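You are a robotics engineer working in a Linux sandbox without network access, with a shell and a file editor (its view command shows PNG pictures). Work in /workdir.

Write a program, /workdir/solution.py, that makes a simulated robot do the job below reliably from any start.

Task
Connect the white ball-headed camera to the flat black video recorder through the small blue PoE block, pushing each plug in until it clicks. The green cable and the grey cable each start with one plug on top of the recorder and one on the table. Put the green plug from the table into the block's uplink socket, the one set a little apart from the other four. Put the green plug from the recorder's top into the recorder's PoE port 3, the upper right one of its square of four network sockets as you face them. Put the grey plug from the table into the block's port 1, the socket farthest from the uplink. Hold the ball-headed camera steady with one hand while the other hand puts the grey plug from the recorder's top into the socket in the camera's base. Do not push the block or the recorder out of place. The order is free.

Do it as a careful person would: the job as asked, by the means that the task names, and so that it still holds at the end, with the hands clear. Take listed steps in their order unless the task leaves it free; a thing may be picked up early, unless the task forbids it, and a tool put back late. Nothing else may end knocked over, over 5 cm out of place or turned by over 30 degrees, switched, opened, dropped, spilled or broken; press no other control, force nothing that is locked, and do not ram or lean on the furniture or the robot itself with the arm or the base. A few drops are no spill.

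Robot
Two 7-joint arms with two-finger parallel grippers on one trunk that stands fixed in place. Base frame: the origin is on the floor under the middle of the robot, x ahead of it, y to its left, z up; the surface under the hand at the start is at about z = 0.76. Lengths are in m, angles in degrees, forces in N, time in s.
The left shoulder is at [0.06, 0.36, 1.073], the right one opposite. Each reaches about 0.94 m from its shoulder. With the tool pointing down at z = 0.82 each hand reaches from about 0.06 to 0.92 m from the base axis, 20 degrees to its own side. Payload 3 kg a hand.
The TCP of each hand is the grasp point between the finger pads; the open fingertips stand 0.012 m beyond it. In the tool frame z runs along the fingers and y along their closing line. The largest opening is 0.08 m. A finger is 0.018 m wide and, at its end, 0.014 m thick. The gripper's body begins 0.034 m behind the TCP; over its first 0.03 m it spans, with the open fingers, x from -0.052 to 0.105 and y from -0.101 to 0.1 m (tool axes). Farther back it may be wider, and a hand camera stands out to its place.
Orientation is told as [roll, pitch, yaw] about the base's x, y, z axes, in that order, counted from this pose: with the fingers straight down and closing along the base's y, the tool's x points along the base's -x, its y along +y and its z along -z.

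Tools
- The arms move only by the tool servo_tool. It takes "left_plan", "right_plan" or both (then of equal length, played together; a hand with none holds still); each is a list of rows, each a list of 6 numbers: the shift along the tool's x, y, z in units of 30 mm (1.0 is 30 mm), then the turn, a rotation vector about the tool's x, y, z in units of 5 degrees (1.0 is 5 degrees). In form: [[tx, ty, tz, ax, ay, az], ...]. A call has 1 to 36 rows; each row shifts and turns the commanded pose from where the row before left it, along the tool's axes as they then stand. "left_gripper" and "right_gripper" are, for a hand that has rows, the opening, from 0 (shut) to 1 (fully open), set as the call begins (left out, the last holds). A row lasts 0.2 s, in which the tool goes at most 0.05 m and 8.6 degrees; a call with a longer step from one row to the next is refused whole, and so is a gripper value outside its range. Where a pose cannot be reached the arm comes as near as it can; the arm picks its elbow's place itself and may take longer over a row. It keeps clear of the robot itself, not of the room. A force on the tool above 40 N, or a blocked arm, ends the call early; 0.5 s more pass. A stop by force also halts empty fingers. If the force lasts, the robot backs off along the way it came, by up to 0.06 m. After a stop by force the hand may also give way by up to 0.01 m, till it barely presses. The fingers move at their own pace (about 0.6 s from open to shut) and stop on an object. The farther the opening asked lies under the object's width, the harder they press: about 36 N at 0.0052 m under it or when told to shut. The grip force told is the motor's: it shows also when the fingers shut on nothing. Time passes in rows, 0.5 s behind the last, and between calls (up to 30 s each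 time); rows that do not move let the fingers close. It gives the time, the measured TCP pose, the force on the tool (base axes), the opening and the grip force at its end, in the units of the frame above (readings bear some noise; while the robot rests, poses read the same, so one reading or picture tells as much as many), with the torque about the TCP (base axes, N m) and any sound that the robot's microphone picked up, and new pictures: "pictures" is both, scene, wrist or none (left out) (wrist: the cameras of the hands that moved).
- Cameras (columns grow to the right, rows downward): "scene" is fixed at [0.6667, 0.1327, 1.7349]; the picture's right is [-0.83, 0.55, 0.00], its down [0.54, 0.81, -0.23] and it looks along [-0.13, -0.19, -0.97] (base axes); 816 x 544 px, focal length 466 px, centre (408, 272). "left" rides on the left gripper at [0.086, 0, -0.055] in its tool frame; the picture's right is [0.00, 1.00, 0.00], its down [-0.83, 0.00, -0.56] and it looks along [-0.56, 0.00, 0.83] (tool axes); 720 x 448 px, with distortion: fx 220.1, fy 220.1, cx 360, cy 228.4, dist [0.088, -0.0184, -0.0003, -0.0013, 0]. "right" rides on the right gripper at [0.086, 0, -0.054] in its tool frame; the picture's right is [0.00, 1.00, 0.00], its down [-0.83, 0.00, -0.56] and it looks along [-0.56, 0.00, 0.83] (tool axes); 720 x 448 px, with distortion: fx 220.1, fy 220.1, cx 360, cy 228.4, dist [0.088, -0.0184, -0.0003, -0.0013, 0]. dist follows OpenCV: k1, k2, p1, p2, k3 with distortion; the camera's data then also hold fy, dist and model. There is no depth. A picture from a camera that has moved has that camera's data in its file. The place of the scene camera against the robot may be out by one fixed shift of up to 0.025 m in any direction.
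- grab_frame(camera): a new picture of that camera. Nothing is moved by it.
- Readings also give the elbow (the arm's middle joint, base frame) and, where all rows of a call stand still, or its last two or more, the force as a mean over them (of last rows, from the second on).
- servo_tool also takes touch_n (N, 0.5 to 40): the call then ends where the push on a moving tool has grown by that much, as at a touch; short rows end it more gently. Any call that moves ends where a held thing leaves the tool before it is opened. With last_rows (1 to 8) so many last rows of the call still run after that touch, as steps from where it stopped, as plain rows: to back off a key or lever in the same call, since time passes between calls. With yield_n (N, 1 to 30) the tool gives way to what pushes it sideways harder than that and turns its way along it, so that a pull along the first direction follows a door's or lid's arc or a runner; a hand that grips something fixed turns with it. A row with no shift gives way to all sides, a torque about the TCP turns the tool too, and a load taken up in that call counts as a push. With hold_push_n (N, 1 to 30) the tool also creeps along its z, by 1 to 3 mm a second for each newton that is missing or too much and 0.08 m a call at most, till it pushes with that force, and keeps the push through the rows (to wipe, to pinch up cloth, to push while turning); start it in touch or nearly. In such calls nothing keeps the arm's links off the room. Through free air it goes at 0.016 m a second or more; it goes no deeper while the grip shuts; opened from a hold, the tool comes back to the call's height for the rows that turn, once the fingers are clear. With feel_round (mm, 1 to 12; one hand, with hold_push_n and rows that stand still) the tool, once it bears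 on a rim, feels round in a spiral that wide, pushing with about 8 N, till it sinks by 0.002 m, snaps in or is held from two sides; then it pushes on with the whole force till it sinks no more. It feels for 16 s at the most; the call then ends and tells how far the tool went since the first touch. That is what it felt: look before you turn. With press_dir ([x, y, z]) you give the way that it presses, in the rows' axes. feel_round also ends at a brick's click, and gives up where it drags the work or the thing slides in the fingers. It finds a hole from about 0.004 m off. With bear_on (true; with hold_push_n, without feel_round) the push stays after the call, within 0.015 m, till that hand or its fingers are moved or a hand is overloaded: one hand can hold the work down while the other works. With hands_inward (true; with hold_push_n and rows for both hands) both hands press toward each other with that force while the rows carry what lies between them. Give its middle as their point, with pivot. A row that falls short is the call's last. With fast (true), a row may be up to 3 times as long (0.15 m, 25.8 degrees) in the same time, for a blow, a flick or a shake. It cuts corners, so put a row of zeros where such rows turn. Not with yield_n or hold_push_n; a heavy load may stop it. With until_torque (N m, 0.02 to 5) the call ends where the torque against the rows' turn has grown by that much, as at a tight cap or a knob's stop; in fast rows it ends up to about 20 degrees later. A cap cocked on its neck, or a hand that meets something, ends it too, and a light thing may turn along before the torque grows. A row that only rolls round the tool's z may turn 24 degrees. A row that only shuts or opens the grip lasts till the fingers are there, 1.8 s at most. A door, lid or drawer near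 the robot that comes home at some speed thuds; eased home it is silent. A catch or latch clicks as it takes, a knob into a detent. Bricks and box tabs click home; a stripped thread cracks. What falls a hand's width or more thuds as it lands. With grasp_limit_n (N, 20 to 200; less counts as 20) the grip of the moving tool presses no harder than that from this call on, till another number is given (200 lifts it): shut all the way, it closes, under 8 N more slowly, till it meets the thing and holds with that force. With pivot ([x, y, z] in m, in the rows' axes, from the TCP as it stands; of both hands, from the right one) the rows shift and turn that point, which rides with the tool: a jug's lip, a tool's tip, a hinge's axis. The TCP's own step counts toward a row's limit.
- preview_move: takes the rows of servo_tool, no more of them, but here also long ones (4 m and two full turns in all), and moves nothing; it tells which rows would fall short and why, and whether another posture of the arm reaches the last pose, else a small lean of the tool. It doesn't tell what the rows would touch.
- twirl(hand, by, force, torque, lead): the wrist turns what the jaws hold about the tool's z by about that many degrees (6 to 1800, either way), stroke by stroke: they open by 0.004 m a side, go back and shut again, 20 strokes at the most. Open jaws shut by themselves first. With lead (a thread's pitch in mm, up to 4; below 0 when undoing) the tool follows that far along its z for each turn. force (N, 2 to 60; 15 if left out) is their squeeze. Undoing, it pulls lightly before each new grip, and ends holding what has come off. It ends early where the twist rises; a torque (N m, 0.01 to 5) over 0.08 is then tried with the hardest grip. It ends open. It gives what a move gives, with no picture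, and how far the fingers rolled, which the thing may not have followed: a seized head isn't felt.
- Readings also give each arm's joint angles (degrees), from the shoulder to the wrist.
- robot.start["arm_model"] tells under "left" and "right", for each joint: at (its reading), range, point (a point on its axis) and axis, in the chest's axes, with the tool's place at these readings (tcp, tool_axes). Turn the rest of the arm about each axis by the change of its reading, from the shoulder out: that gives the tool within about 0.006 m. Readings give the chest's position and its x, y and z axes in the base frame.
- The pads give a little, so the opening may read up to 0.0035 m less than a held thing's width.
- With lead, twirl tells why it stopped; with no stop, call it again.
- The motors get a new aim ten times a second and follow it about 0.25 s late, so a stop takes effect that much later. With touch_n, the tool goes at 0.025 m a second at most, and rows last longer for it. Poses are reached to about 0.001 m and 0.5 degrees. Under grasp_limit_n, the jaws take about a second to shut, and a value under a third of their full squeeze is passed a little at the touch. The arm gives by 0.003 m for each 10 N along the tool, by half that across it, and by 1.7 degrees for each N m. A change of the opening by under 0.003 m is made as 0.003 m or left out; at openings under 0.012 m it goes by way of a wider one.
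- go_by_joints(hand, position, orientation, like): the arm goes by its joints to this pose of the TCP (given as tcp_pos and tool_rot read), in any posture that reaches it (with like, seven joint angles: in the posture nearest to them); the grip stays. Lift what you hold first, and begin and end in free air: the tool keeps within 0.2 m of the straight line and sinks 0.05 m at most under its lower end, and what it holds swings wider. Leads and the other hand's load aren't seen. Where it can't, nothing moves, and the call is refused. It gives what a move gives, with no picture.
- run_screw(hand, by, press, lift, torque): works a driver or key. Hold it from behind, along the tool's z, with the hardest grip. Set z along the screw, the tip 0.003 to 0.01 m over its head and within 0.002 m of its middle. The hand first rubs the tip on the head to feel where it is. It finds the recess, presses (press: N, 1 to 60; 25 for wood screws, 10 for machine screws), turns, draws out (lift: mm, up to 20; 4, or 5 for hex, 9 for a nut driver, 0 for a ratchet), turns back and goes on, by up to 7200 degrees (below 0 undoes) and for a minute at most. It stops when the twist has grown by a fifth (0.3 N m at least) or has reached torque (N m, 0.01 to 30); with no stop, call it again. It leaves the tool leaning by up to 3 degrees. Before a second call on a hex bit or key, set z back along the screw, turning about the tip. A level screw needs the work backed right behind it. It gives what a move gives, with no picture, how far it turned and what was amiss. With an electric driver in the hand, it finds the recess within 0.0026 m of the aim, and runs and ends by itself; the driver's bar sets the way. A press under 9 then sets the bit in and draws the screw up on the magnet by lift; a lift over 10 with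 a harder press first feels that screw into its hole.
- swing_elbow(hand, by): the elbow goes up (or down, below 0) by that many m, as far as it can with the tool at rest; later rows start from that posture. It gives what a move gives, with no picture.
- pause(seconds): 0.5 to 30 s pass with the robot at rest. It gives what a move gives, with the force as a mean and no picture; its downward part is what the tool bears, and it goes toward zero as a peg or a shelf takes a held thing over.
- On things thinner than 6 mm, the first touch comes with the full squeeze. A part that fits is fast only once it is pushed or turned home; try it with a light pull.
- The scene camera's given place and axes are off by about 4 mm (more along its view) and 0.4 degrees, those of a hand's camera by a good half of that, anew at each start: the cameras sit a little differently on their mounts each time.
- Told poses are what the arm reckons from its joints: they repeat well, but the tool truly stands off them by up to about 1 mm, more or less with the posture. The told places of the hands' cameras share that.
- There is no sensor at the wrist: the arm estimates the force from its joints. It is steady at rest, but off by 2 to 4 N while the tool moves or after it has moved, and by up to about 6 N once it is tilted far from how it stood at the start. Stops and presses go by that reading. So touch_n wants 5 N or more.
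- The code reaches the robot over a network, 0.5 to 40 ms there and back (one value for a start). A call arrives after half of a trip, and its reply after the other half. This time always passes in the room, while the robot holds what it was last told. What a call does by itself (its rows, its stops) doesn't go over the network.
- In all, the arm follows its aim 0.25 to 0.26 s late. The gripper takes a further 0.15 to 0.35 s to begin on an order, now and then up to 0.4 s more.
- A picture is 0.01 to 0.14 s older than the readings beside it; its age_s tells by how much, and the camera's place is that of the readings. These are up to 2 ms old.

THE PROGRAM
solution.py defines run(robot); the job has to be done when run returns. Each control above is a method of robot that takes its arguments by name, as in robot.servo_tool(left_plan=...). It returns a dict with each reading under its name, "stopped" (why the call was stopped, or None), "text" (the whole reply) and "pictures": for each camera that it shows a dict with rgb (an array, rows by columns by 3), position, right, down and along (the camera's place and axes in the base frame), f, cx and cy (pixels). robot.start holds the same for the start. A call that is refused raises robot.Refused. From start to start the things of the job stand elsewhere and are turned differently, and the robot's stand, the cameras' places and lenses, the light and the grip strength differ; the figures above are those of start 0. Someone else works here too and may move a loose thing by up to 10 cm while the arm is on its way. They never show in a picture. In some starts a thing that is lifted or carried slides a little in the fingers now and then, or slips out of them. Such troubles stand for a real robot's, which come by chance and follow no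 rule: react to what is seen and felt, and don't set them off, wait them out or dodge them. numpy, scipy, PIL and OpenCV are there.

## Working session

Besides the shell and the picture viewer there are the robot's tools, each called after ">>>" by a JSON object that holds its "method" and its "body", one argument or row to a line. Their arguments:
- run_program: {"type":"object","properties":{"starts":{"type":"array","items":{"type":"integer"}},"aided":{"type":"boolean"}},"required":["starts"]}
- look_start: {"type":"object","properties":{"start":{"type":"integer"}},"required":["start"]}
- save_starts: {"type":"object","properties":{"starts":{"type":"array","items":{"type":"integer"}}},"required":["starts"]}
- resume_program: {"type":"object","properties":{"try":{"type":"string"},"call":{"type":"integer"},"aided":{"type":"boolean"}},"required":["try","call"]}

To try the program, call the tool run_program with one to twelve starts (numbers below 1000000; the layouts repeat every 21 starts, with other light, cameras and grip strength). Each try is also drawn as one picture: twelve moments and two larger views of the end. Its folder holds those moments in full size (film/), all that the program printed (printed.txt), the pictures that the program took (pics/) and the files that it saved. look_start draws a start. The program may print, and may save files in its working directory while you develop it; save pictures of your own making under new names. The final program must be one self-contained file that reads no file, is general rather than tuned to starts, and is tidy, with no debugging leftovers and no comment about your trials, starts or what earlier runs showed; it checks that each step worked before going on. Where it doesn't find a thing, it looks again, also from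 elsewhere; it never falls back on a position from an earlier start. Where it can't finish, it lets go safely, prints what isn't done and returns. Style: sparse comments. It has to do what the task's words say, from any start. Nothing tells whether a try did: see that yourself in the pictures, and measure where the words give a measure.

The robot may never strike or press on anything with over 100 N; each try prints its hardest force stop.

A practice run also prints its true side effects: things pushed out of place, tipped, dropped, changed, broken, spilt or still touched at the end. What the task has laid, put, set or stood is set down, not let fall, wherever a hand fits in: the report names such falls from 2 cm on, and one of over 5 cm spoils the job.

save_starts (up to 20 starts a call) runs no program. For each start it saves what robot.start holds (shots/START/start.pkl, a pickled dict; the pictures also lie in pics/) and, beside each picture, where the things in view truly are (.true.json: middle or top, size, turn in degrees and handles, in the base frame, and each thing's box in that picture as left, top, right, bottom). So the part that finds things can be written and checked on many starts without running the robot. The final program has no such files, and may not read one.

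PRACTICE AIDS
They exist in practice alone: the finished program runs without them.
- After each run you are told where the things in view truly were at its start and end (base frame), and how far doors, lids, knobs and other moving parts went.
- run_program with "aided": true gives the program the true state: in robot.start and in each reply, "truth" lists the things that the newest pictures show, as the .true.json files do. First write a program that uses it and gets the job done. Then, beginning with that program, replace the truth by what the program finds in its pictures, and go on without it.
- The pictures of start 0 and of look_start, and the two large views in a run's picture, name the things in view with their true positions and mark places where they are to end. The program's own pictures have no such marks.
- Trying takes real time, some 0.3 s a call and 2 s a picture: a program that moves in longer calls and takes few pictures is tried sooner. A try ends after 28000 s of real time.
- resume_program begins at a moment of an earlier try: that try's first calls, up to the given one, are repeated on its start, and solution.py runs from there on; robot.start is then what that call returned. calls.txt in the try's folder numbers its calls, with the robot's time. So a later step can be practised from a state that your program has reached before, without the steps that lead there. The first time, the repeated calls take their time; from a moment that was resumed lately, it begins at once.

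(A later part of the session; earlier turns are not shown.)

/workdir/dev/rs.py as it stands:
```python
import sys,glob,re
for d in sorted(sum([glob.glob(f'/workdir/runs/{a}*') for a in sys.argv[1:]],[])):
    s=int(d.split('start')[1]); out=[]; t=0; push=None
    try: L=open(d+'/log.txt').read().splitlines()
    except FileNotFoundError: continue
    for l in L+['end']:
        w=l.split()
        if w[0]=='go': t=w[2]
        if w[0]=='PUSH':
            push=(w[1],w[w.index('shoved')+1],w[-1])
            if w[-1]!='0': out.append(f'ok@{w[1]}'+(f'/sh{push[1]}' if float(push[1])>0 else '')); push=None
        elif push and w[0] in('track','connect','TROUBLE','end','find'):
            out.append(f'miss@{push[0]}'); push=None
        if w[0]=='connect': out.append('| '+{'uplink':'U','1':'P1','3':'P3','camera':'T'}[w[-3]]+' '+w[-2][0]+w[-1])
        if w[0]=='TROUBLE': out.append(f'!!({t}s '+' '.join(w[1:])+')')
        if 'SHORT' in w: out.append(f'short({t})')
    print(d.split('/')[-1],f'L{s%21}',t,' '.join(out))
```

```bash
cd /workdir
python3 dev/rs.py 017 | cut -c1-300; grep -B22 -m1 TROUBLE runs/017_start33/log.txt | cut -c1-170; echo; grep -B7 -m1 SHORT runs/017_start33/log.txt | cut -c1-170
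```

```text
017_start33 L12 867.9 | U l29 !!(32.1s the plug has slid in the fingers) | P1 l25 ok@14/sh0.9 | P3 r14 ok@14 | T r20 short(204.4) !!(204.4s the right hand was stopped on its way) short(226.5) | U l28 !!(265.2s the plug has slid in the fingers) short(270.6) | T r20 short(331.1) !!(331.1s the right ha
017_start34 L13 233.7 | U l14 ok@14/sh1.6 | P1 l14 ok@14 | P3 r14 ok@14 | T r20 ok@14
017_start37 L16 232.7 | U l14 ok@14/sh1.8 | P1 l14 ok@14/sh0.2 | P3 r14 ok@14 | T r20 ok@14
017_start43 L1 221.8 | U l14 ok@14/sh0.6 | P1 l14 ok@14/sh1.5 | P3 r14 ok@14 | T r20 ok@14
017_start44 L2 226.4 | U l14 ok@14/sh0.1 | P1 l14 ok@14/sh0.2 | P3 r14 ok@14 | T r20 ok@14
017_start46 L4 235.6 | U l29 ok@14/sh0.3 | P1 l24 ok@14/sh1.2 | P3 r14 ok@14 | T r20 ok@14
017_start49 L7 229.3 | U l14 ok@14/sh0.9 | P1 l14 ok@14/sh0.4 | P3 r14 ok@14 | T r20 ok@14
017_start50 L8 222.3 | U l14 ok@14 | P1 l14 ok@14/sh0.3 | P3 r14 ok@14 | T l20 ok@14
PIC 3 left [('second green plug', [820, 180, 765], 0, 91)]
pick [819.38 179.52 765.88 0.12 -0. 0. ] 0.88 green
go left 19.9 [810.19 179.5 791.24 0.12 29. 0. ] err [-0.39 -0.2 -0.04] 0.1 F [-2.7 -2. -1.9] 0.0319 0.0    
go left 21.6 [810.19 179.5 777.24 0.12 29. 0. ] err [-0.49 -0.3 -0.04] 0.2 F [-2.7 -1.9 -1.1] 0.0319 0.0    
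go left 23.3 [810.23 179.53 777.26 0.17 28.98 -0.01] err [-0.53 -0.33 -0.06] 0.2 F [-2.4 -1.5 -0.9] 0.012 39.2    
PIC 4 left [('second green plug', [820, 179, 765], 0, 91)]
held [-0.02 -0.08 -0.53 -0.03 3.07 0. ] nose [-0.05 -0.09 0.68] 0.58 0.59
go left 25.9 [868.43 208.26 822.52 -0.55 29. 0. ] err [ 0.27 0.04 -0.32] 0.0 F [-1.8 0.2 -3.9] 0.0122 39.4    
go left 27.4 [876.24 183.21 822.52 -0.55 29. 0. ] err [-0.54 0.19 -0.22] 0.0 F [-3.2 0.2 -1.8] 0.0122 39.0    
PIC 5 left [('second green plug', [886, 184, 810], 0, 95), ('first blue plug', [925, 150, 765], 180, 90)]
held [ 0.13 0.49 -0.2 -0.01 9.25 0. ] nose [-0.16 0.48 3.41] 0.36 0.5
go left 29.6 [876.61 233.2 822.52 -0.55 29. 0. ] err [-0.21 -0. 0.08] 0.0 F [-2.1 -1.2 -1.4] 0.0122 39.3    
PIC 6 left [('second green plug', [887, 233, 811], 0, 95)]
held [ 0.13 -0.08 -0.22 -0.02 9.29 0. ] nose [-0.16 -0.09 3.42] 0.46 0.53
track PoE block [934.38 208.26 773.4 0.08 0.01 0.01] 0.85 2
grip 29.0 4.0 -3.5
go left 32.1 [890.2 208.19 784.51 -0.05 29.01 0.02] err [-0.3 -0.29 0.19] 0.1 F [-1.1 0.1 -2. ] 0.0122 38.6    
PIC 7 left [('second green plug', [900, 208, 773], 0, 95), ('poe block uplink port', [943, 209, 774], 0, 90), ('first blue plug', [925, 150, 765], 180, 90)]
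held [ 0.09 -0.08 -0.69 -0.02 5.39 0. ] nose [-0.01 -0.09 1.43] 0.72 0.88
track PoE block [933.37 208.16 773.84 -0.34 -0. -0.05] 0.96 3
centre [0. 0.] 0.0
grip 23.6 4.5 -1.7
TROUBLE the plug has slid in the fingers

hold [720.68 19.55 761.01 -0.51 -0. -0. ] 1.0 16
go left 197.0 [ 737.14 31.57 855.05 -180.51 16. 15. ] err [ 0.36 0.03 -0.05] 0.3 F [ 1.3 -0.6 1.4] 0.08 0.2    
go left 199.7 [ 726.4 21.31 817.91 -180.51 16. 15. ] err [-0. -0.31 0.29] 0.3 F [-0.3 1.8 2.6] 0.08 0.1    
go left 201.4 [ 726.42 21.28 817.96 -180.52 16.03 14.96] err [-0.12 -0.38 0.34] 0.2 F [-0.2 1.3 2.9] 0.0706 38.7    
go right 203.0 [604.65 -4.64 818.13 -0.47 20.57 -0. ] err [-0.35 -0.06 -0.03] 0.4 F [-1.3 -1.1 -1.3] 0.0122 39.3    
PIC 32 right [('first grey plug', [615, -5, 808], -1, 104), ('camera port', [666, 20, 771], 0, 90)]
held [ 0.01 -0.38 0.4 0.03 13.97 -0.01] nose [-0.66 -0.37 5.83] 0.74 1.0
go right 204.4 [607.62 45.72 819.51 -0.5 6.59 0.01] err [ -1.22 -22.52 -1.51] 6.3 F [-1.5 -2.2 -0.1] 0.0122 39.5   SHORT 
```

```bash
cd /workdir; ls; ls dev; wc -l dev/p*.py
```

```text
dev
pics
runs
shots
solution.py
start0
view
base.py
build.py
devlog.py
dv.py
e1.py
e2.py
e3.py
e4.py
e5.py
p1_geom.py
p2_edges.py
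p3_hand.py
p4_models.py
p5_find.py
p6_arm.py
p7_task.py
rs.py
summ.py
t_a.py
t_b.py
t_block.py
t_c.py
t_find.py
t_find2.py
t_fing.py
t_first.py
t_hand.py
t_held.py
t_plug.py
t_probe.py
t_surv.py
t_top.py
t_tur.py
tile.py
tile2.py
vis0.py
x1.py
x2.py
x3.py
x4.py
   90 dev/p1_geom.py
  179 dev/p2_edges.py
   36 dev/p3_hand.py
  148 dev/p4_models.py
  188 dev/p5_find.py
  135 dev/p6_arm.py
  258 dev/p7_task.py
 1034 total
```

```bash
cd /workdir; cat dev/p7_task.py
```

```text
# ---------------------------------------------------------------- the job

SEATED = 13.0
RIDE_HEIGHT = -1.2
TRIES = 6
SURVEYS = ((0.62, 0.21, 1.0), (0.70, 0.15, 0.98), (0.55, 0.32, 1.0), (0.72, 0.33, 0.95))
OFFSETS = ((0, 0), (0, 0.4), (0.6, 0.2), (-0.6, 0.2), (0, -0.6))


def grip_on_boot(lean):
    """The hand's pose in the plug's frame: fingertips just off the table and clear of the socket."""
    s, c = np.sin(np.radians(lean)), np.cos(np.radians(lean))
    return tool(np.array([4.5 - 12 * s - 9 * c, 0, -3.5 + 12 * c + 9 * s]) * MM, 0, lean)


def before(socket, gap, y=0.0, z=0.0):
    """The pose of a plug whose nose is gap mm short of the socket's mouth."""
    return shifted(socket, -(gap + NOSE) * MM, y * MM, (z + RIDE_HEIGHT) * MM)


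def depth_in(socket, plug):
    return place(inv(socket) @ plug, NOSE * MM * EX)[0] / MM


class Link:
    """One plug and the socket that it belongs in."""

    def __init__(self, words, colour, on_recorder, device, where):
        self.words, self.colour, self.on_recorder, self.device, self.where = words, colour, on_recorder, device, where
        self.plug, self.done = None, False

    def socket(self):
        return self.device.socket(self.where)


class Job:
    def __init__(self, robot):
        self.rig = Rig(robot)
        self.left, self.right = self.arms = [Arm(self.rig, hand) for hand in HANDS]
        self.block, self.recorder, self.turret = self.devices = Block(), Recorder(), Turret()
        self.links = [
            Link("the green plug from the table in the block's uplink", "green", False, self.block, UPLINK),
            Link("the grey plug from the table in the block's port 1", "grey", False, self.block, BLOCK_PORT_1),
            Link("the green plug from the recorder in its port 3", "green", True, self.recorder, RECORDER_PORT_3),
            Link("the grey plug from the recorder in the camera", "grey", True, self.turret, TURRET_SOCKET)]
        self.doubted = []

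    def other(self, arm):
        return self.left if arm is self.right else self.right

    def survey(self, link):
        """Looks from above, from further places if need be, till the plug and its socket are found."""
        for x, y, z in SURVEYS:
            for arm in self.arms:
                arm.travel(tool((x, y * arm.side, z), 0, -8), 0.95, grip=1, rest=2)
            views = [arm.look() for arm in self.arms]
            found = [device for device in self.devices if device.find(views)]
            if all(device.pose is not None for device in self.devices):
                if link in self.match(find_plugs(views, self.recorder)) and link.device in found:
                    return
        raise Trouble("the plug or its socket was not found")

    def merit(self, link, T, score):
        if not any(arm.reaches(T @ grip_on_boot(30)) or arm.reaches(T @ grip_on_boot(10)) for arm in self.arms):
            return 0.0
        score -= 0.1 * sum(apart(T, doubt) < 0.02 for doubt in self.doubted)
        return score * (self.recorder.under(T) == link.on_recorder) if link.plug is None else score - 0.3 * apart(T, link.plug)

    def match(self, plugs):
        """Shares the plugs out among the open links, by colour and by where each was last seen."""
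        offers = [(self.merit(link, T, score), link, T) for link in self.links for T, score, colour in plugs
                  if colour == link.colour and not link.done]
        taken = {link: link.plug for link in self.links if link.done}
        for merit, link, T in sorted(offers, key=lambda offer: -offer[0]):
            if merit > 0.66 and link not in taken and all(apart(T, U) > 0.025 for U in taken.values()):
                link.plug = taken[link] = T
        return taken

    def rise(self, T):
        """How far a hand must rise from this pose to be clear of the things."""
        return max(device.overlap(place(T, Arm.UNDERSIDE)) for device in self.devices)

    def choose(self, link):
        """The hand and a lean with which both the plug and its socket are well in reach."""
        socket = link.socket()
        if link.device is self.turret:
            arms, least = [self.left if -160 < heading(socket) < -40 else self.right], 20
        else:
            arms, least = sorted(self.arms, key=lambda arm: np.linalg.norm(socket[:3, 3] - arm.shoulder)), 14
        for arm, lean in itertools.product(arms, range(least, 33)):
            if all(arm.reaches(T @ grip_on_boot(lean)) for T in (link.plug, before(socket, -SEATED - 2), before(socket, 25))):
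                return arm, lean if lean == least or lean > 27 else lean + 2
        raise Trouble("no hand reaches both the plug and its socket")

    def pick(self, arm, link, lean):
        grip = grip_on_boot(lean)
        above = [link.plug @ tool((x, 0, 0.06)) for x in (0.05, 0.03, 0.01)]
        above = next(filter(arm.reaches, above), raised(link.plug @ grip, 0.05))
        arm.travel(raised(above, self.rise(above)), 0.9, grip=0.6, rest=2)
        plug, score, colour = fit_plug(link.plug, [arm.look()], 12, 25)
        log("pick", show(plug), round(score, 2), colour)  #DEV
        if colour != link.colour:
            self.doubted.append(link.plug)
            raise Trouble("the plug is not where it seemed to be")
        link.plug = plug
        over = raised(plug @ grip, 0.045)
        arm.move(raised(over, self.rise(over)), raised(plug @ grip, 0.014), pace=0.025, grip=0.4, rest=2)
        arm.move(plug @ grip, pace=0.005, touch_n=12, rest=1)
        arm.fingers(0)
        if not 0.0105 < arm.width() < 0.0145:
            raise Trouble("the fingers did not close on the plug's boot")
        arm.held, arm.lean = inv(arm.at()) @ plug @ pose((0, place(inv(plug), arm.at()[:3, 3])[1], 0)), lean
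        arm.look_at_plug(arm.look())

    def carry(self, arm, plug):
        """Takes the held plug to this pose, as low as the things on the way allow."""
        goal = arm.holding(plug)
        height = max(T[2, 3] + self.rise(T) for T in [arm.aim] + arm.between(arm.aim, goal, 0.02))
        arm.move(at_least(arm.aim, height), at_least(goal, height), goal, pace=0.025, rest=1)

    def hold_turret(self, arm):
        """Takes the ball from the side away from the socket, the wrist tilted out of the other arm's way."""
        def grip(lean):
            ways = [self.turret.pose @ tool((0, 0, TurretShape.BALL_HEIGHT * MM), 180, lean, roll) for roll in (15, -15)]
            return shifted(min(ways, key=lambda T: T[:3, 2] @ (arm.shoulder - T[:3, 3])), x=0.004, z=-0.007)
        lean = next((lean for lean in range(20, 6, -2) if arm.reaches(shifted(grip(lean), z=-0.09))), 6)
        arm.travel(self.beside_turret(arm, grip(lean)), 0.95, grip=1)
        arm.steadies = True
        arm.move(shifted(grip(lean), z=-0.09), shifted(grip(lean), z=-0.065), rest=2)
        view = arm.look()
        guess, _ = search(self.turret.body, self.turret.pose, [view], 1.0, x=(12, 1.5), y=(12, 1.5))
        T, share = fit(self.turret.body, guess, [view], (3, 3, 0.5, 0, 0, 1))
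        log("hold", show(T), round(share, 2), lean)  #DEV
        if share < 0.45:
            raise Trouble("the camera is no longer where it was")
        self.turret.pose = T
        arm.move(shifted(grip(lean), z=-0.04), pace=0.02)
        arm.move(grip(lean), pace=0.008, touch_n=12, rest=1)
        arm.fingers(0)
        if not 0.064 < arm.width() < 0.076:
            raise Trouble("the fingers did not close on the camera's ball")

    def beside_turret(self, arm, T):
        return pose(0.22 * arm.side * EY + 0.03 * self.turret.pose[:3, 0]) @ at_least(T, 0.93)

    def line_up(self, arm, link):
        """Measures the socket from both sides of the held plug, then past the plug's nose."""
        def look_from(gap, y, z):
            arm.move(arm.holding(before(link.socket(), gap, y, z)), pace=0.015, rest=2)
            view = arm.look()
            return view, arm.look_at_plug(view)
        views, seen = zip(*(look_from(22, y, 38) for y in (-25, 25)))
        if not link.device.track(views, link.where, 14, 8):
            raise Trouble(f"the {link.device.name} is no longer where it was")
        self.check_grip(arm, link)
        view, seen_close = look_from(12, 0, 1)
        if not (seen_close or any(seen)):
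            raise Trouble("the plug is not to be made out in the fingers")
        link.device.track(views + (view,), link.where, 2, 0)
        link.device.centre(view, link.where)
        self.check_grip(arm, link)

    def check_grip(self, arm, link):
        hand = arm.holding(before(link.socket(), -SEATED))
        tips = place(inv(arm.held), corners((-9, 0, 12), (9, 0, 12))) / MM
        log("grip", round(arm.stance(hand)[4], 1), round(tips[:, 0].max(), 1), round(tips[:, 2].min(), 1))  #DEV
        clear = tips[:, 0].max() < NOSE - SEATED - 1.5 and -6.3 < tips[:, 2].min() < 0
        if not (clear and -10 < arm.stance(hand)[4] - arm.lean < 6 and arm.reaches(shifted(hand, x=0.008))):
            raise Trouble("the plug has slid in the fingers")

    def push_home(self, arm, link, y, z):
        """Slants the nose down into the mouth and pushes it along the socket's floor; tells whether it clicked.

        A light thing is also pressed to the table a little, so that it does not slide ahead of the plug."""
        socket, clicks, shoved = link.socket(), self.rig.clicks, 0.0
        arm.move(arm.holding(before(socket, 3, y, z + 1.7)), pace=0.008, rest=1)
        for depth, least, give in ((4, 1, 2), (8, 4.5, 2.5), (14, 7, 4), (15, 8, 4), (16, 8, 4), (17, 8, 4)):
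            ride = z - link.device.press * (depth > 8)
            arm.go(arm.holding(before(socket, -depth - shoved, y, ride)), pace=0.003, rest=2)
            link.device.pushed(arm, link.where)
            lag = depth + shoved - depth_in(socket, arm.at() @ arm.held)
            reached = depth_in(link.socket(), arm.at() @ arm.held)
            shoved = max(depth_in(socket, arm.at() @ arm.held) - reached, 0)
            log("PUSH", depth, "nose", place(inv(socket) @ arm.at() @ arm.held, NOSE * MM * EX) / MM, "reached", round(reached, 1), "lag", round(lag, 1), "shoved", round(shoved, 1), "F", socket[:3, :3].T @ arm.force(), self.rig.clicks - clicks)  #DEV
            if self.rig.clicks > clicks or reached < least or lag > give or shoved > 10:
                break
        if self.rig.clicks == clicks:
            arm.go(shifted(arm.at() @ arm.held, -0.002) @ inv(arm.held), pace=0.003, rest=2)
        if self.rig.clicks == clicks:
            arm.move(arm.holding(before(socket, 12, y, z)), pace=0.005, touch_n=12)
        return self.rig.clicks > clicks

    def connect(self, link):
        self.survey(link)
        arm, lean = self.choose(link)
        log("connect", link.words, arm.hand, lean)  #DEV
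        self.other(arm).park()
        self.pick(arm, link, lean)
        self.carry(arm, before(link.socket(), 30, 0, 38))
        if link.device is self.turret:
            self.hold_turret(self.other(arm))
        home = None
        for y, z in OFFSETS:
            self.line_up(arm, link)
            home = link.socket() if home is None else home
            if self.push_home(arm, link, y, z):
                break
        else:
            raise Trouble("the plug did not go in")
        link.done = True
        if apart(home, link.socket()) > 0.005:
            arm.go(arm.holding(before(home, -SEATED)), pace=0.003, touch_n=12)
        link.plug = arm.at() @ arm.held

    def let_go(self, link):
        """Frees and parks both hands; a plug that is not in its socket is laid back where it was taken."""
        for arm in sorted(self.arms, key=lambda arm: not arm.steadies):
            with contextlib.suppress(Trouble):
                if arm.held is not None and not link.done:
                    self.lay_back(arm, link)
            arm.held = None
            with contextlib.suppress(Trouble):
                self.withdraw(arm)
            arm.steadies = False
            arm.park()

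    def lay_back(self, arm, link):
        arm.held = inv(grip_on_boot(arm.lean))
        self.carry(arm, raised(link.plug, 0.025))
        arm.go(arm.holding(raised(link.plug, 0.002)), pace=0.004, touch_n=6)

    def withdraw(self, arm):
        if arm.steadies:
            arm.fingers(1)
            arm.go(shifted(arm.aim, z=-0.06), pace=0.02)
            arm.go(self.beside_turret(arm, arm.aim))
        elif arm.aim[2, 3] < 0.9:
            arm.fingers(0.3)
            arm.go(raised(arm.aim, 0.05), pace=0.02)

    def run(self):
        for link in self.links * TRIES:
            if not link.done:
                try:
                    self.connect(link)
                except Trouble as trouble:
                    print(f"Trouble with {link.words}: {trouble}.")
                    log("TROUBLE", trouble)  #DEV
                self.let_go(link)
        for arm in self.arms:
            arm.park()
        for link in self.links:
            if not link.done:
                print("NOT done:", link.words)


def run(robot):
    Job(robot).run()
```

```bash
cd /workdir; cat dev/p6_arm.py
```

```text
# ---------------------------------------------------------------- the arms

class Trouble(Exception):
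    """A step did not work."""


class Rig:
    """The robot and its latest readings."""

    def __init__(self, robot):
        self.robot, self.reading, self.clicks = robot, robot.start, 0

    def servo(self, **arguments):
        try:
            self.reading = self.robot.servo_tool(**arguments)
        except self.robot.Refused as refusal:
            raise Trouble(f"a move was refused: {refusal}")
        self.clicks += "snap" in str(self.reading.get("heard", ""))
        return not self.reading["stopped"]


class Arm:
    FLANGE, WRIST_OFFSET, REACH = 0.207, 0.088, 0.712
    GRIP_POINT = (-4, 0, 0)
    UNDERSIDE = np.array([(x, y, -34) for x in (-52, -10, 35) for y in range(-100, 101, 25)]
                         + [(x, y, -38) for x in (70, 105) for y in (-22, 22)]
                         + [(x, y, 12) for x in (-25, 9) for y in (-30, 0, 30)]) * MM

    def __init__(self, rig, hand):
        self.rig, self.hand = rig, hand
        self.side = 1 if hand == "left" else -1
        self.shoulder = np.add(rig.reading["chest position"], rig.reading["arm_model"][hand]["point"][0])
        self.eye = Eye(rig.reading["pictures"][hand], self.at(), self.width())
        self.aim = self.at()
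        self.held, self.lean, self.steadies = None, 0, False

    def at(self):
        roll, pitch, yaw = self.rig.reading[self.hand + "_tool_rot"]
        return tool(self.rig.reading[self.hand + "_tcp_pos"], yaw, -pitch, roll)

    def width(self):
        return self.rig.reading[self.hand + "_width"]

    def force(self):
        return np.array(self.rig.reading[self.hand + "_force"])

    def reaches(self, T):
        way = place(T, -self.FLANGE * EZ) - self.shoulder
        along = way @ T[:3, 2]
        return np.hypot(along, np.sqrt(way @ way - along ** 2) - self.WRIST_OFFSET) < self.REACH

    def stance(self, T):
        """Place, yaw, lean and roll, with the yaw counted the way round that the wrist can turn."""
        yaw, lean, roll = angles(T @ tool())
        middle = -60 * self.side
        return np.r_[T[:3, 3], middle + wrap(yaw - middle), lean, roll]

    def between(self, start, goal, pace):
        a, b = self.stance(start), self.stance(goal)
        count = int(1.6 * max(apart(start, goal) / pace, np.linalg.norm((b - a)[3:]) / 8)) + 1
        eased = (1 - np.cos(np.linspace(0, np.pi, count + 1)[1:])) / 2
        return [tool(v[:3], *v[3:]) for v in a + eased[:, None] * (b - a)]

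    def row(self, goal):
        """The servo counts in tenths of a millimetre, so the aim is kept in such steps too."""
        step = inv(self.aim) @ goal
        shift, turn = step[:3, 3].round(4), Rotation.from_matrix(step[:3, :3]).as_rotvec(degrees=True).round(1)
        step[:3, 3], step[:3, :3] = shift, Rotation.from_rotvec(turn, degrees=True).as_matrix()
        self.aim = self.aim @ step
        return np.r_[shift / 0.03, turn / 5].tolist()

    def go(self, *goals, pace=0.045, grip=None, rest=0, **options):
        """Moves through the poses and tells whether the hand arrived."""
        path = (self.aim,) + goals
        rows = [self.row(T) for A, B in zip(path, path[1:]) for T in self.between(A, B, pace)] + [[0.0] * 6] * rest
        if grip is not None:
            options[self.hand + "_gripper"] = grip
        ran = all(self.rig.servo(**{self.hand + "_plan": rows[i:i + 36]}, **options) for i in range(0, len(rows), 36))
        arrived = ran and apart(self.at(), self.aim) < 0.008 and turn_between(self.at(), self.aim) < 3
        log("go", self.hand, self.rig.reading["t"], self.stance(path[-1]) * [1e3, 1e3, 1e3, 1, 1, 1], "err", (self.at() - path[-1])[:3, 3] / MM, round(turn_between(self.at(), self.aim), 1), "F", self.force(), self.width(), self.rig.reading[self.hand + "_grasp_force"], self.rig.reading["stopped"] or "", self.rig.reading.get("heard", ""), "" if arrived else "SHORT", [l for l in self.rig.reading["text"].splitlines() if not l.startswith(("t:", "left", "right", "chest", "heard"))] or "")  #DEV
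        if not arrived:
            self.aim = self.at()
        if self.held is not None and self.width() < 0.009:
            self.held = None
            raise Trouble("the plug slipped out of the fingers")
        return arrived

    def move(self, *goals, **options):
        """Moves through free air; where the hand comes to rest corrects the reckoning of its aim."""
        if not self.go(*goals, **options):
            raise Trouble(f"the {self.hand} hand was stopped on its way")
        if options.get("rest") and "touch_n" not in options and np.linalg.norm(self.force()) < 6:
            miss = inv(self.aim) @ self.at()
            turn = Rotation.from_matrix(miss[:3, :3]).as_rotvec()
            miss[:3, 3] *= 1.0 if np.linalg.norm(miss[:3, 3]) > 0.0015 else 0.3
            miss[:3, :3] = Rotation.from_rotvec(turn * (1.0 if np.linalg.norm(turn) > 0.02 else 0.2)).as_matrix()
            self.aim = self.aim @ miss

    def travel(self, goal, height, **options):
        self.move(at_least(self.aim, height), at_least(goal, height), goal, **options)

    def fingers(self, opening):
        self.go(grip=opening, rest=4)

    def park(self):
        with contextlib.suppress(Trouble):
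            self.travel(tool((0.45, 0.42 * self.side, 1.0)), 0.95)

    def holding(self, plug):
        """The hand's pose that puts the held plug at this pose."""
        return plug @ inv(self.held)

    def look(self):
        picture = self.rig.robot.grab_frame(camera=self.hand)
        dump(self, picture)  #DEV
        return self.eye.view(picture["pictures"][self.hand], self.at(), self.width())

    def look_at_plug(self, view):
        """Measures how the plug sits in the fingers; tells whether it was made out."""
        before, pivot = view.hand @ self.held, self.GRIP_POINT
        guesses = [search(PLUG_FRONT, before @ nudges((0, 0, 0, 0, pitch, 0), pivot)[0], [view], 0.6, pivot,
                          y=(0.5, 0.5), z=(6, 0.5), pitch=(3, 1)) for pitch in range(-30, 31, 6)]
        guess, score = max(guesses, key=lambda g: g[1] - 0.003 * turn_between(g[0], before) - 12 * apart(g[0], before))
        T, share = fit(PLUG_FRONT, guess, [view], (0, 0.4, 0.5, 0, 2, 0.3), pivot, (1.5, 1.25))
        log("held", show(inv(before) @ T), "nose", place(inv(before) @ T, NOSE * MM * EX) / MM - NOSE * EX, round(score, 2), round(share, 2))  #DEV
        if share > 0.7:
            self.held = inv(view.hand) @ T
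        self.hide_plug(view)
        return share > 0.7

    def hide_plug(self, view):
        for low, high in PLUG_BOXES:
            view.cover(place(view.hand @ self.held, corners(low, high)))
```

```bash
cd /workdir; cat dev/p1_geom.py dev/p2_edges.py dev/p3_hand.py
```

```text
"""Wires a turret camera to a video recorder through a PoE block.

Things are found in the hand cameras' pictures by fitting edge models of their shapes. A pose is a
4x4 matrix; a thing's x axis is the way a plug goes in, its z axis is up. Models are in millimetres.
"""
import contextlib
import itertools

import cv2
import numpy as np
from scipy.spatial.transform import Rotation

MM = 0.001
EX, EY, EZ = np.eye(3)
DOWN = np.diag([-1.0, 1.0, -1.0])
HANDS = ("left", "right")


# ---------------------------------------------------------------- poses

def pose(p=(0, 0, 0), yaw=0.0, pitch=0.0, roll=0.0):
    """Pitch raises the x axis."""
    T = np.eye(4)
    T[:3, :3] = Rotation.from_euler("xyz", [roll, -pitch, yaw], degrees=True).as_matrix()
    T[:3, 3] = p
    return T


def tool(p=(0, 0, 0), yaw=0.0, lean=0.0, roll=0.0):
    """Fingers down, leaning forward by lean."""
    T = pose(p, yaw, lean, roll)
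    T[:3, :3] = T[:3, :3] @ DOWN
    return T


def shifted(T, x=0.0, y=0.0, z=0.0):
    return T @ pose((x, y, z))


def raised(T, z):
    return pose((0, 0, z)) @ T


def at_least(T, z):
    return raised(T, max(z - T[2, 3], 0.0))


def angles(T):
    """Yaw, pitch and roll as pose() takes them."""
    roll, pitch, yaw = Rotation.from_matrix(T[:3, :3]).as_euler("xyz", degrees=True)
    return yaw, -pitch, roll


def heading(T):
    return np.degrees(np.arctan2(T[1, 0], T[0, 0]))


def level(T):
    return pose(T[:3, 3], heading(T))


def wrap(angle):
    return (angle + 180.0) % 360.0 - 180.0


def inv(T):
    return np.linalg.inv(T)


def place(T, points):
    return points @ T[:3, :3].T + T[:3, 3]


def apart(A, B):
    return float(np.linalg.norm(A[:3, 3] - B[:3, 3]))


def turn_between(A, B):
    return float(np.degrees(Rotation.from_matrix(A[:3, :3].T @ B[:3, :3]).magnitude()))


def nudges(q, pivot=(0, 0, 0)):
    """Poses from rows of (x, y, z in mm, roll, pitch, yaw in degrees), turning about pivot (mm)."""
    q = np.atleast_2d(q)
    T = np.tile(np.eye(4), (len(q), 1, 1))
    T[:, :3, :3] = Rotation.from_euler("xyz", q[:, 3:] * [1, -1, 1], degrees=True).as_matrix()
    T[:, :3, 3] = (q[:, :3] + pivot - T[:, :3, :3] @ pivot) * MM
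    return T


# ---------------------------------------------------------------- pictures and edge fitting

class View:
    """A picture with the pose of its camera (axes: right, down, along)."""

    def __init__(self, picture, camera=None):
        self.camera = self.told_camera(picture) if camera is None else camera
        self.rgb = np.asarray(picture["rgb"], np.float32)
        self.focal = np.array([picture["f"], picture.get("fy", picture["f"])])
        self.centre = np.array([picture["cx"], picture["cy"]])
        self.dist = np.asarray(picture.get("dist", np.zeros(5)), float)
        self.grey = cv2.GaussianBlur(self.rgb @ np.float32([0.3, 0.55, 0.15]), (0, 0), 0.6)
        self.free = np.ones(self.grey.shape, np.float32)
        self.slopes = {}

    @staticmethod
    def told_camera(picture):
        u, _, v = np.linalg.svd(np.array([picture[k] for k in ("right", "down", "along")], float).T)
        camera = pose(picture["position"])
        camera[:3, :3] = u @ v
        return camera

    def project(self, points):
        q = (points - self.camera[:3, 3]) @ self.camera[:3, :3]
        depth = np.maximum(q[..., 2], 1e-3)
        x, y = q[..., 0] / depth, q[..., 1] / depth
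        r = np.minimum(x * x + y * y, 4.0)
        k1, k2, p1, p2 = self.dist[:4]
        gain = 1 + r * (k1 + r * k2)
        u = x * gain + 2 * p1 * x * y + p2 * (r + 2 * x * x)
        v = y * gain + 2 * p2 * x * y + p1 * (r + 2 * y * y)
        return np.clip(np.stack([u, v], -1) * self.focal + self.centre, -5000, 5000)

    def cover(self, points):
        """Marks what lies behind the hull of these points as not seen."""
        hull = cv2.convexHull(np.round(self.project(points)).astype(np.int32))
        cv2.fillConvexPoly(self.free, hull, 0.0)

    def slope(self, blur):
        """The brightness gradient, squashed to a length below one."""
        if blur not in self.slopes:
            image = cv2.GaussianBlur(np.sqrt(self.grey + 10), (0, 0), blur)
            g = np.dstack([cv2.Sobel(image, -1, 1, 0), cv2.Sobel(image, -1, 0, 1)]) / 8
            self.slopes[blur] = g / (np.linalg.norm(g, axis=2, keepdims=True) + 0.25 / (0.5 + blur))
        return self.slopes[blur]


def sample(image, uv, how=cv2.INTER_LINEAR):
    flat = uv.reshape(-1, 2).astype(np.float32)
    padded = np.zeros(((len(flat) // 1024 + 1) * 1024, 2), np.float32)
    padded[:len(flat)] = flat
    values = cv2.remap(image, padded.reshape(-1, 1024, 2), None, how)
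    return values.reshape(len(padded), -1)[:len(flat)].reshape(uv.shape[:-1] + image.shape[2:])


def edge(a, b, bright, pieces=1):
    """Rows of (start, end, way to the brighter side) along a straight edge."""
    ends = np.linspace(np.array(a, float), np.array(b, float), pieces + 1)
    return [(p, q, np.array(bright, float)) for p, q in zip(ends, ends[1:])]


def mirrored(edges):
    return edges + [tuple(v * [1, -1, 1] for v in e) for e in edges]


def corners(low, high):
    return np.array(list(itertools.product(*zip(low, high))), float) * MM


class Model:
    """Edges that are taken to be in sight."""

    def __init__(self, edges):
        self.edges = np.array(edges) * MM
        self.size = len(edges)

    def seen(self, T, view):
        return self.edges


class Solid(Model):
    """A bright thing of which the outline counts: the creases that a line of sight passes by."""
    margin, depth = 0.3, 40.0

    def holds(self, x, y, z):
        raise NotImplementedError

    def creases(self, eye):
        return self.edges / MM

    def seen(self, T, view):
        eye = place(inv(T), view.camera[:3, 3]) / MM
        edges = self.creases(eye)
        beside = edges[:, :2].mean(1) - self.margin * edges[:, 2]
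        rays = (eye - beside) / np.linalg.norm(eye - beside, axis=1, keepdims=True)
        points = beside[:, None] + np.linspace(-self.depth, self.depth, 160)[:, None] * rays[:, None]
        return edges[~self.holds(*np.moveaxis(points, -1, 0)).any(1)] * MM


def in_picture(edges, T, view):
    """Middles, half spans and bright-side normals, in pixels, of edges at one pose or many."""
    R, p = T[..., :3, :3], T[..., None, :3, 3]
    middle = edges[:, :2].mean(1)
    a, b, c = (view.project(v @ np.swapaxes(R, -1, -2) + p) for v in (edges[:, 0], edges[:, 1], middle + edges[:, 2]))
    middle, half = (a + b) / 2, (b - a) / 2
    normal = half[..., ::-1] * [1, -1] / (np.linalg.norm(half, axis=-1, keepdims=True) + 1e-9)
    return middle, half, normal * np.sign(((c - middle) * normal).sum(-1, keepdims=True))


def agreement(model, poses, views, blur=0.5):
    """For each pose, how well the pictures bear out the model's edges, from -1 to 1."""
    total, count = np.zeros(len(poses)), np.zeros(len(poses))
    for view in views:
        edges = model.seen(poses[len(poses) // 2], view)
        for i in range(0, len(poses), 4000):
            middle, half, normal = in_picture(edges, poses[i:i + 4000], view)
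            for along in (-0.5, 0.5):
                uv = middle + along * half
                free = sample(view.free, uv)
                total[i:i + 4000] += (free * (sample(view.slope(blur), uv) * normal).sum(-1)).sum(-1)
                count[i:i + 4000] += free.sum(-1)
    return total / np.maximum(count, model.size)


def search(model, T, views, blur=0.5, pivot=(0, 0, 0), **spans):
    """The best pose on a grid around T; spans are x=(reach, step) and so on, in mm and degrees."""
    axes = []
    for name in ("x", "y", "z", "roll", "pitch", "yaw"):
        reach, step = spans.get(name, (0, 1))
        axes.append(np.arange(-round(reach / step), round(reach / step) + 1) * step)
    poses = T @ nudges(np.stack(np.meshgrid(*axes, indexing="ij"), -1).reshape(-1, 6), pivot)
    scores = agreement(model, poses, views, blur)
    return poses[scores.argmax()], scores.max()


def find_edges(edges, T, view, reach):
    """Where each edge truly lies in the picture, with its normal and a weight."""
    middle, half, normal = in_picture(edges, T, view)
    steps = np.arange(-reach - 0.75, reach + 0.76, 0.25)
    uv = (middle[:, None, None] + np.linspace(-0.85, 0.85, 7)[:, None, None] * half[:, None, None]
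          + steps[:, None] * normal[:, None, None])
    profile = sample(view.grey, uv, cv2.INTER_CUBIC).mean(1)
    slope, steps = profile[:, 4:] - profile[:, :-4], steps[2:-2]
    inner = slope[:, 1:-1]
    peaks = np.where((inner >= slope[:, :-2]) & (inner >= slope[:, 2:]), inner, 0)
    peaks = peaks * np.exp(-0.5 * (steps[1:-1] / reach) ** 2)
    k, rows = peaks.argmax(1) + 1, np.arange(len(edges))
    before, top, after = slope[rows, k - 1], slope[rows, k], slope[rows, k + 1]
    offset = steps[k] + 0.125 * np.clip((after - before) / np.maximum(2 * top - before - after, 1e-6), -1, 1)
    contrast = np.maximum(peaks.max(1), 0) / np.sqrt(np.maximum(profile[rows, k + 2], 0) + 20)
    length = 2 * np.linalg.norm(half, axis=1)
    free = sample(view.free, uv[:, ::3, len(steps) // 2 + 2]).min(1) > 0.99
    weight = contrast ** 2 / (contrast ** 2 + 0.5) * np.minimum(length / 6, 1) * free
    return middle + offset[:, None] * normal, normal, weight, free


def fit(model, T, views, slack, pivot=(0, 0, 0), reaches=(2.5, 1.5, 1.25)):
    """Refines a pose. slack: how far it may be off T along each axis (mm, degrees).

    Gives the pose and the share of the visible edges that were found in place."""
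    slack = np.maximum(np.array(slack, float), 1e-4)
    q = np.zeros(6)
    probes = np.vstack([np.zeros(6), 0.01 * np.eye(6)])
    for reach in reaches:
        now = T @ nudges(q, pivot)[0]
        sets = [(view, model.seen(now, view)) for view in views]
        found = [find_edges(edges, now, view, reach) for view, edges in sets]
        target, normal, weight, free = (np.concatenate(part) for part in zip(*found))
        for _ in range(4):
            poses = T @ nudges(q + probes, pivot)
            middle = np.concatenate([in_picture(edges, poses, view)[0] for view, edges in sets], 1)
            miss = ((middle - target) * normal).sum(-1)
            J = (miss[1:] - miss[0]).T / 0.01
            w = weight / (1 + (miss[0] / (0.3 * reach)) ** 2) / 0.25 ** 2
            q = q - np.linalg.solve(J.T @ (w[:, None] * J) + np.diag(slack ** -2), J.T @ (w * miss[0]) + q / slack ** 2)
    good = (np.abs(miss[0]) < 0.8) & (weight > 0.15)
    return T @ nudges(q, pivot)[0], good.sum() / max(free.sum(), model.size / 2)


# ---------------------------------------------------------------- the hand cameras

def finger_model(width):
    h = width / MM / 2
    return Model(mirrored(
        edge((8.7, h + 9.73, -3), (8.7, h + 9.73, 9), EY, 3)
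        + edge((8.7, h + 14.76, -3), (8.7, h + 14.76, 9), -EY, 2)
        + edge((8.7, h + 9.5, 10.45), (8.7, h + 13, 10.45), -EZ)
        + edge((-7, h + 8.5, -5.17), (7, h + 8.5, -5.17), EY - EZ, 3)
        + edge((9.5, h + 15.44, -5.5), (9.5, h + 24.91, -19.5), -EY, 3)
        + edge((10, h + 25.96, -22), (10, h + 25.96, -28), -EY)))


class Eye:
    """A hand camera, its seat on the hand measured from the open fingers in its own picture."""

    def __init__(self, picture, hand_pose, width):
        view, model = View(picture), finger_model(width)
        guess, _ = search(model, hand_pose, [view], 1.2, x=(7, 1.4), y=(7, 0.7), z=(7, 0.7))
        seen, _ = fit(model, guess, [view], (2.5, 2.5, 2.5, 0.3, 0.3, 0.3))
        self.seat = inv(seen) @ view.camera

    def view(self, picture, hand, width):
        view = View(picture, hand @ self.seat)
        view.hand = hand
        h = width / MM / 2
        for side in (1, -1):
            tip = corners((-9.5, h - 0.4, -7), (9.5, h + 16, 12.5)) * [1, side, 1]
            arm = corners((-11, h + 8, -7), (11, h + 17, -5)) * [1, side, 1]
            root = corners((-13, h + 5, -36), (13, h + 28, -19)) * [1, side, 1]
            view.cover(place(hand, tip))
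            view.cover(place(hand, np.vstack([arm, root])))
        view.cover(place(hand, corners((-50, -100, -36), (14, 100, -34))))
        return view
```

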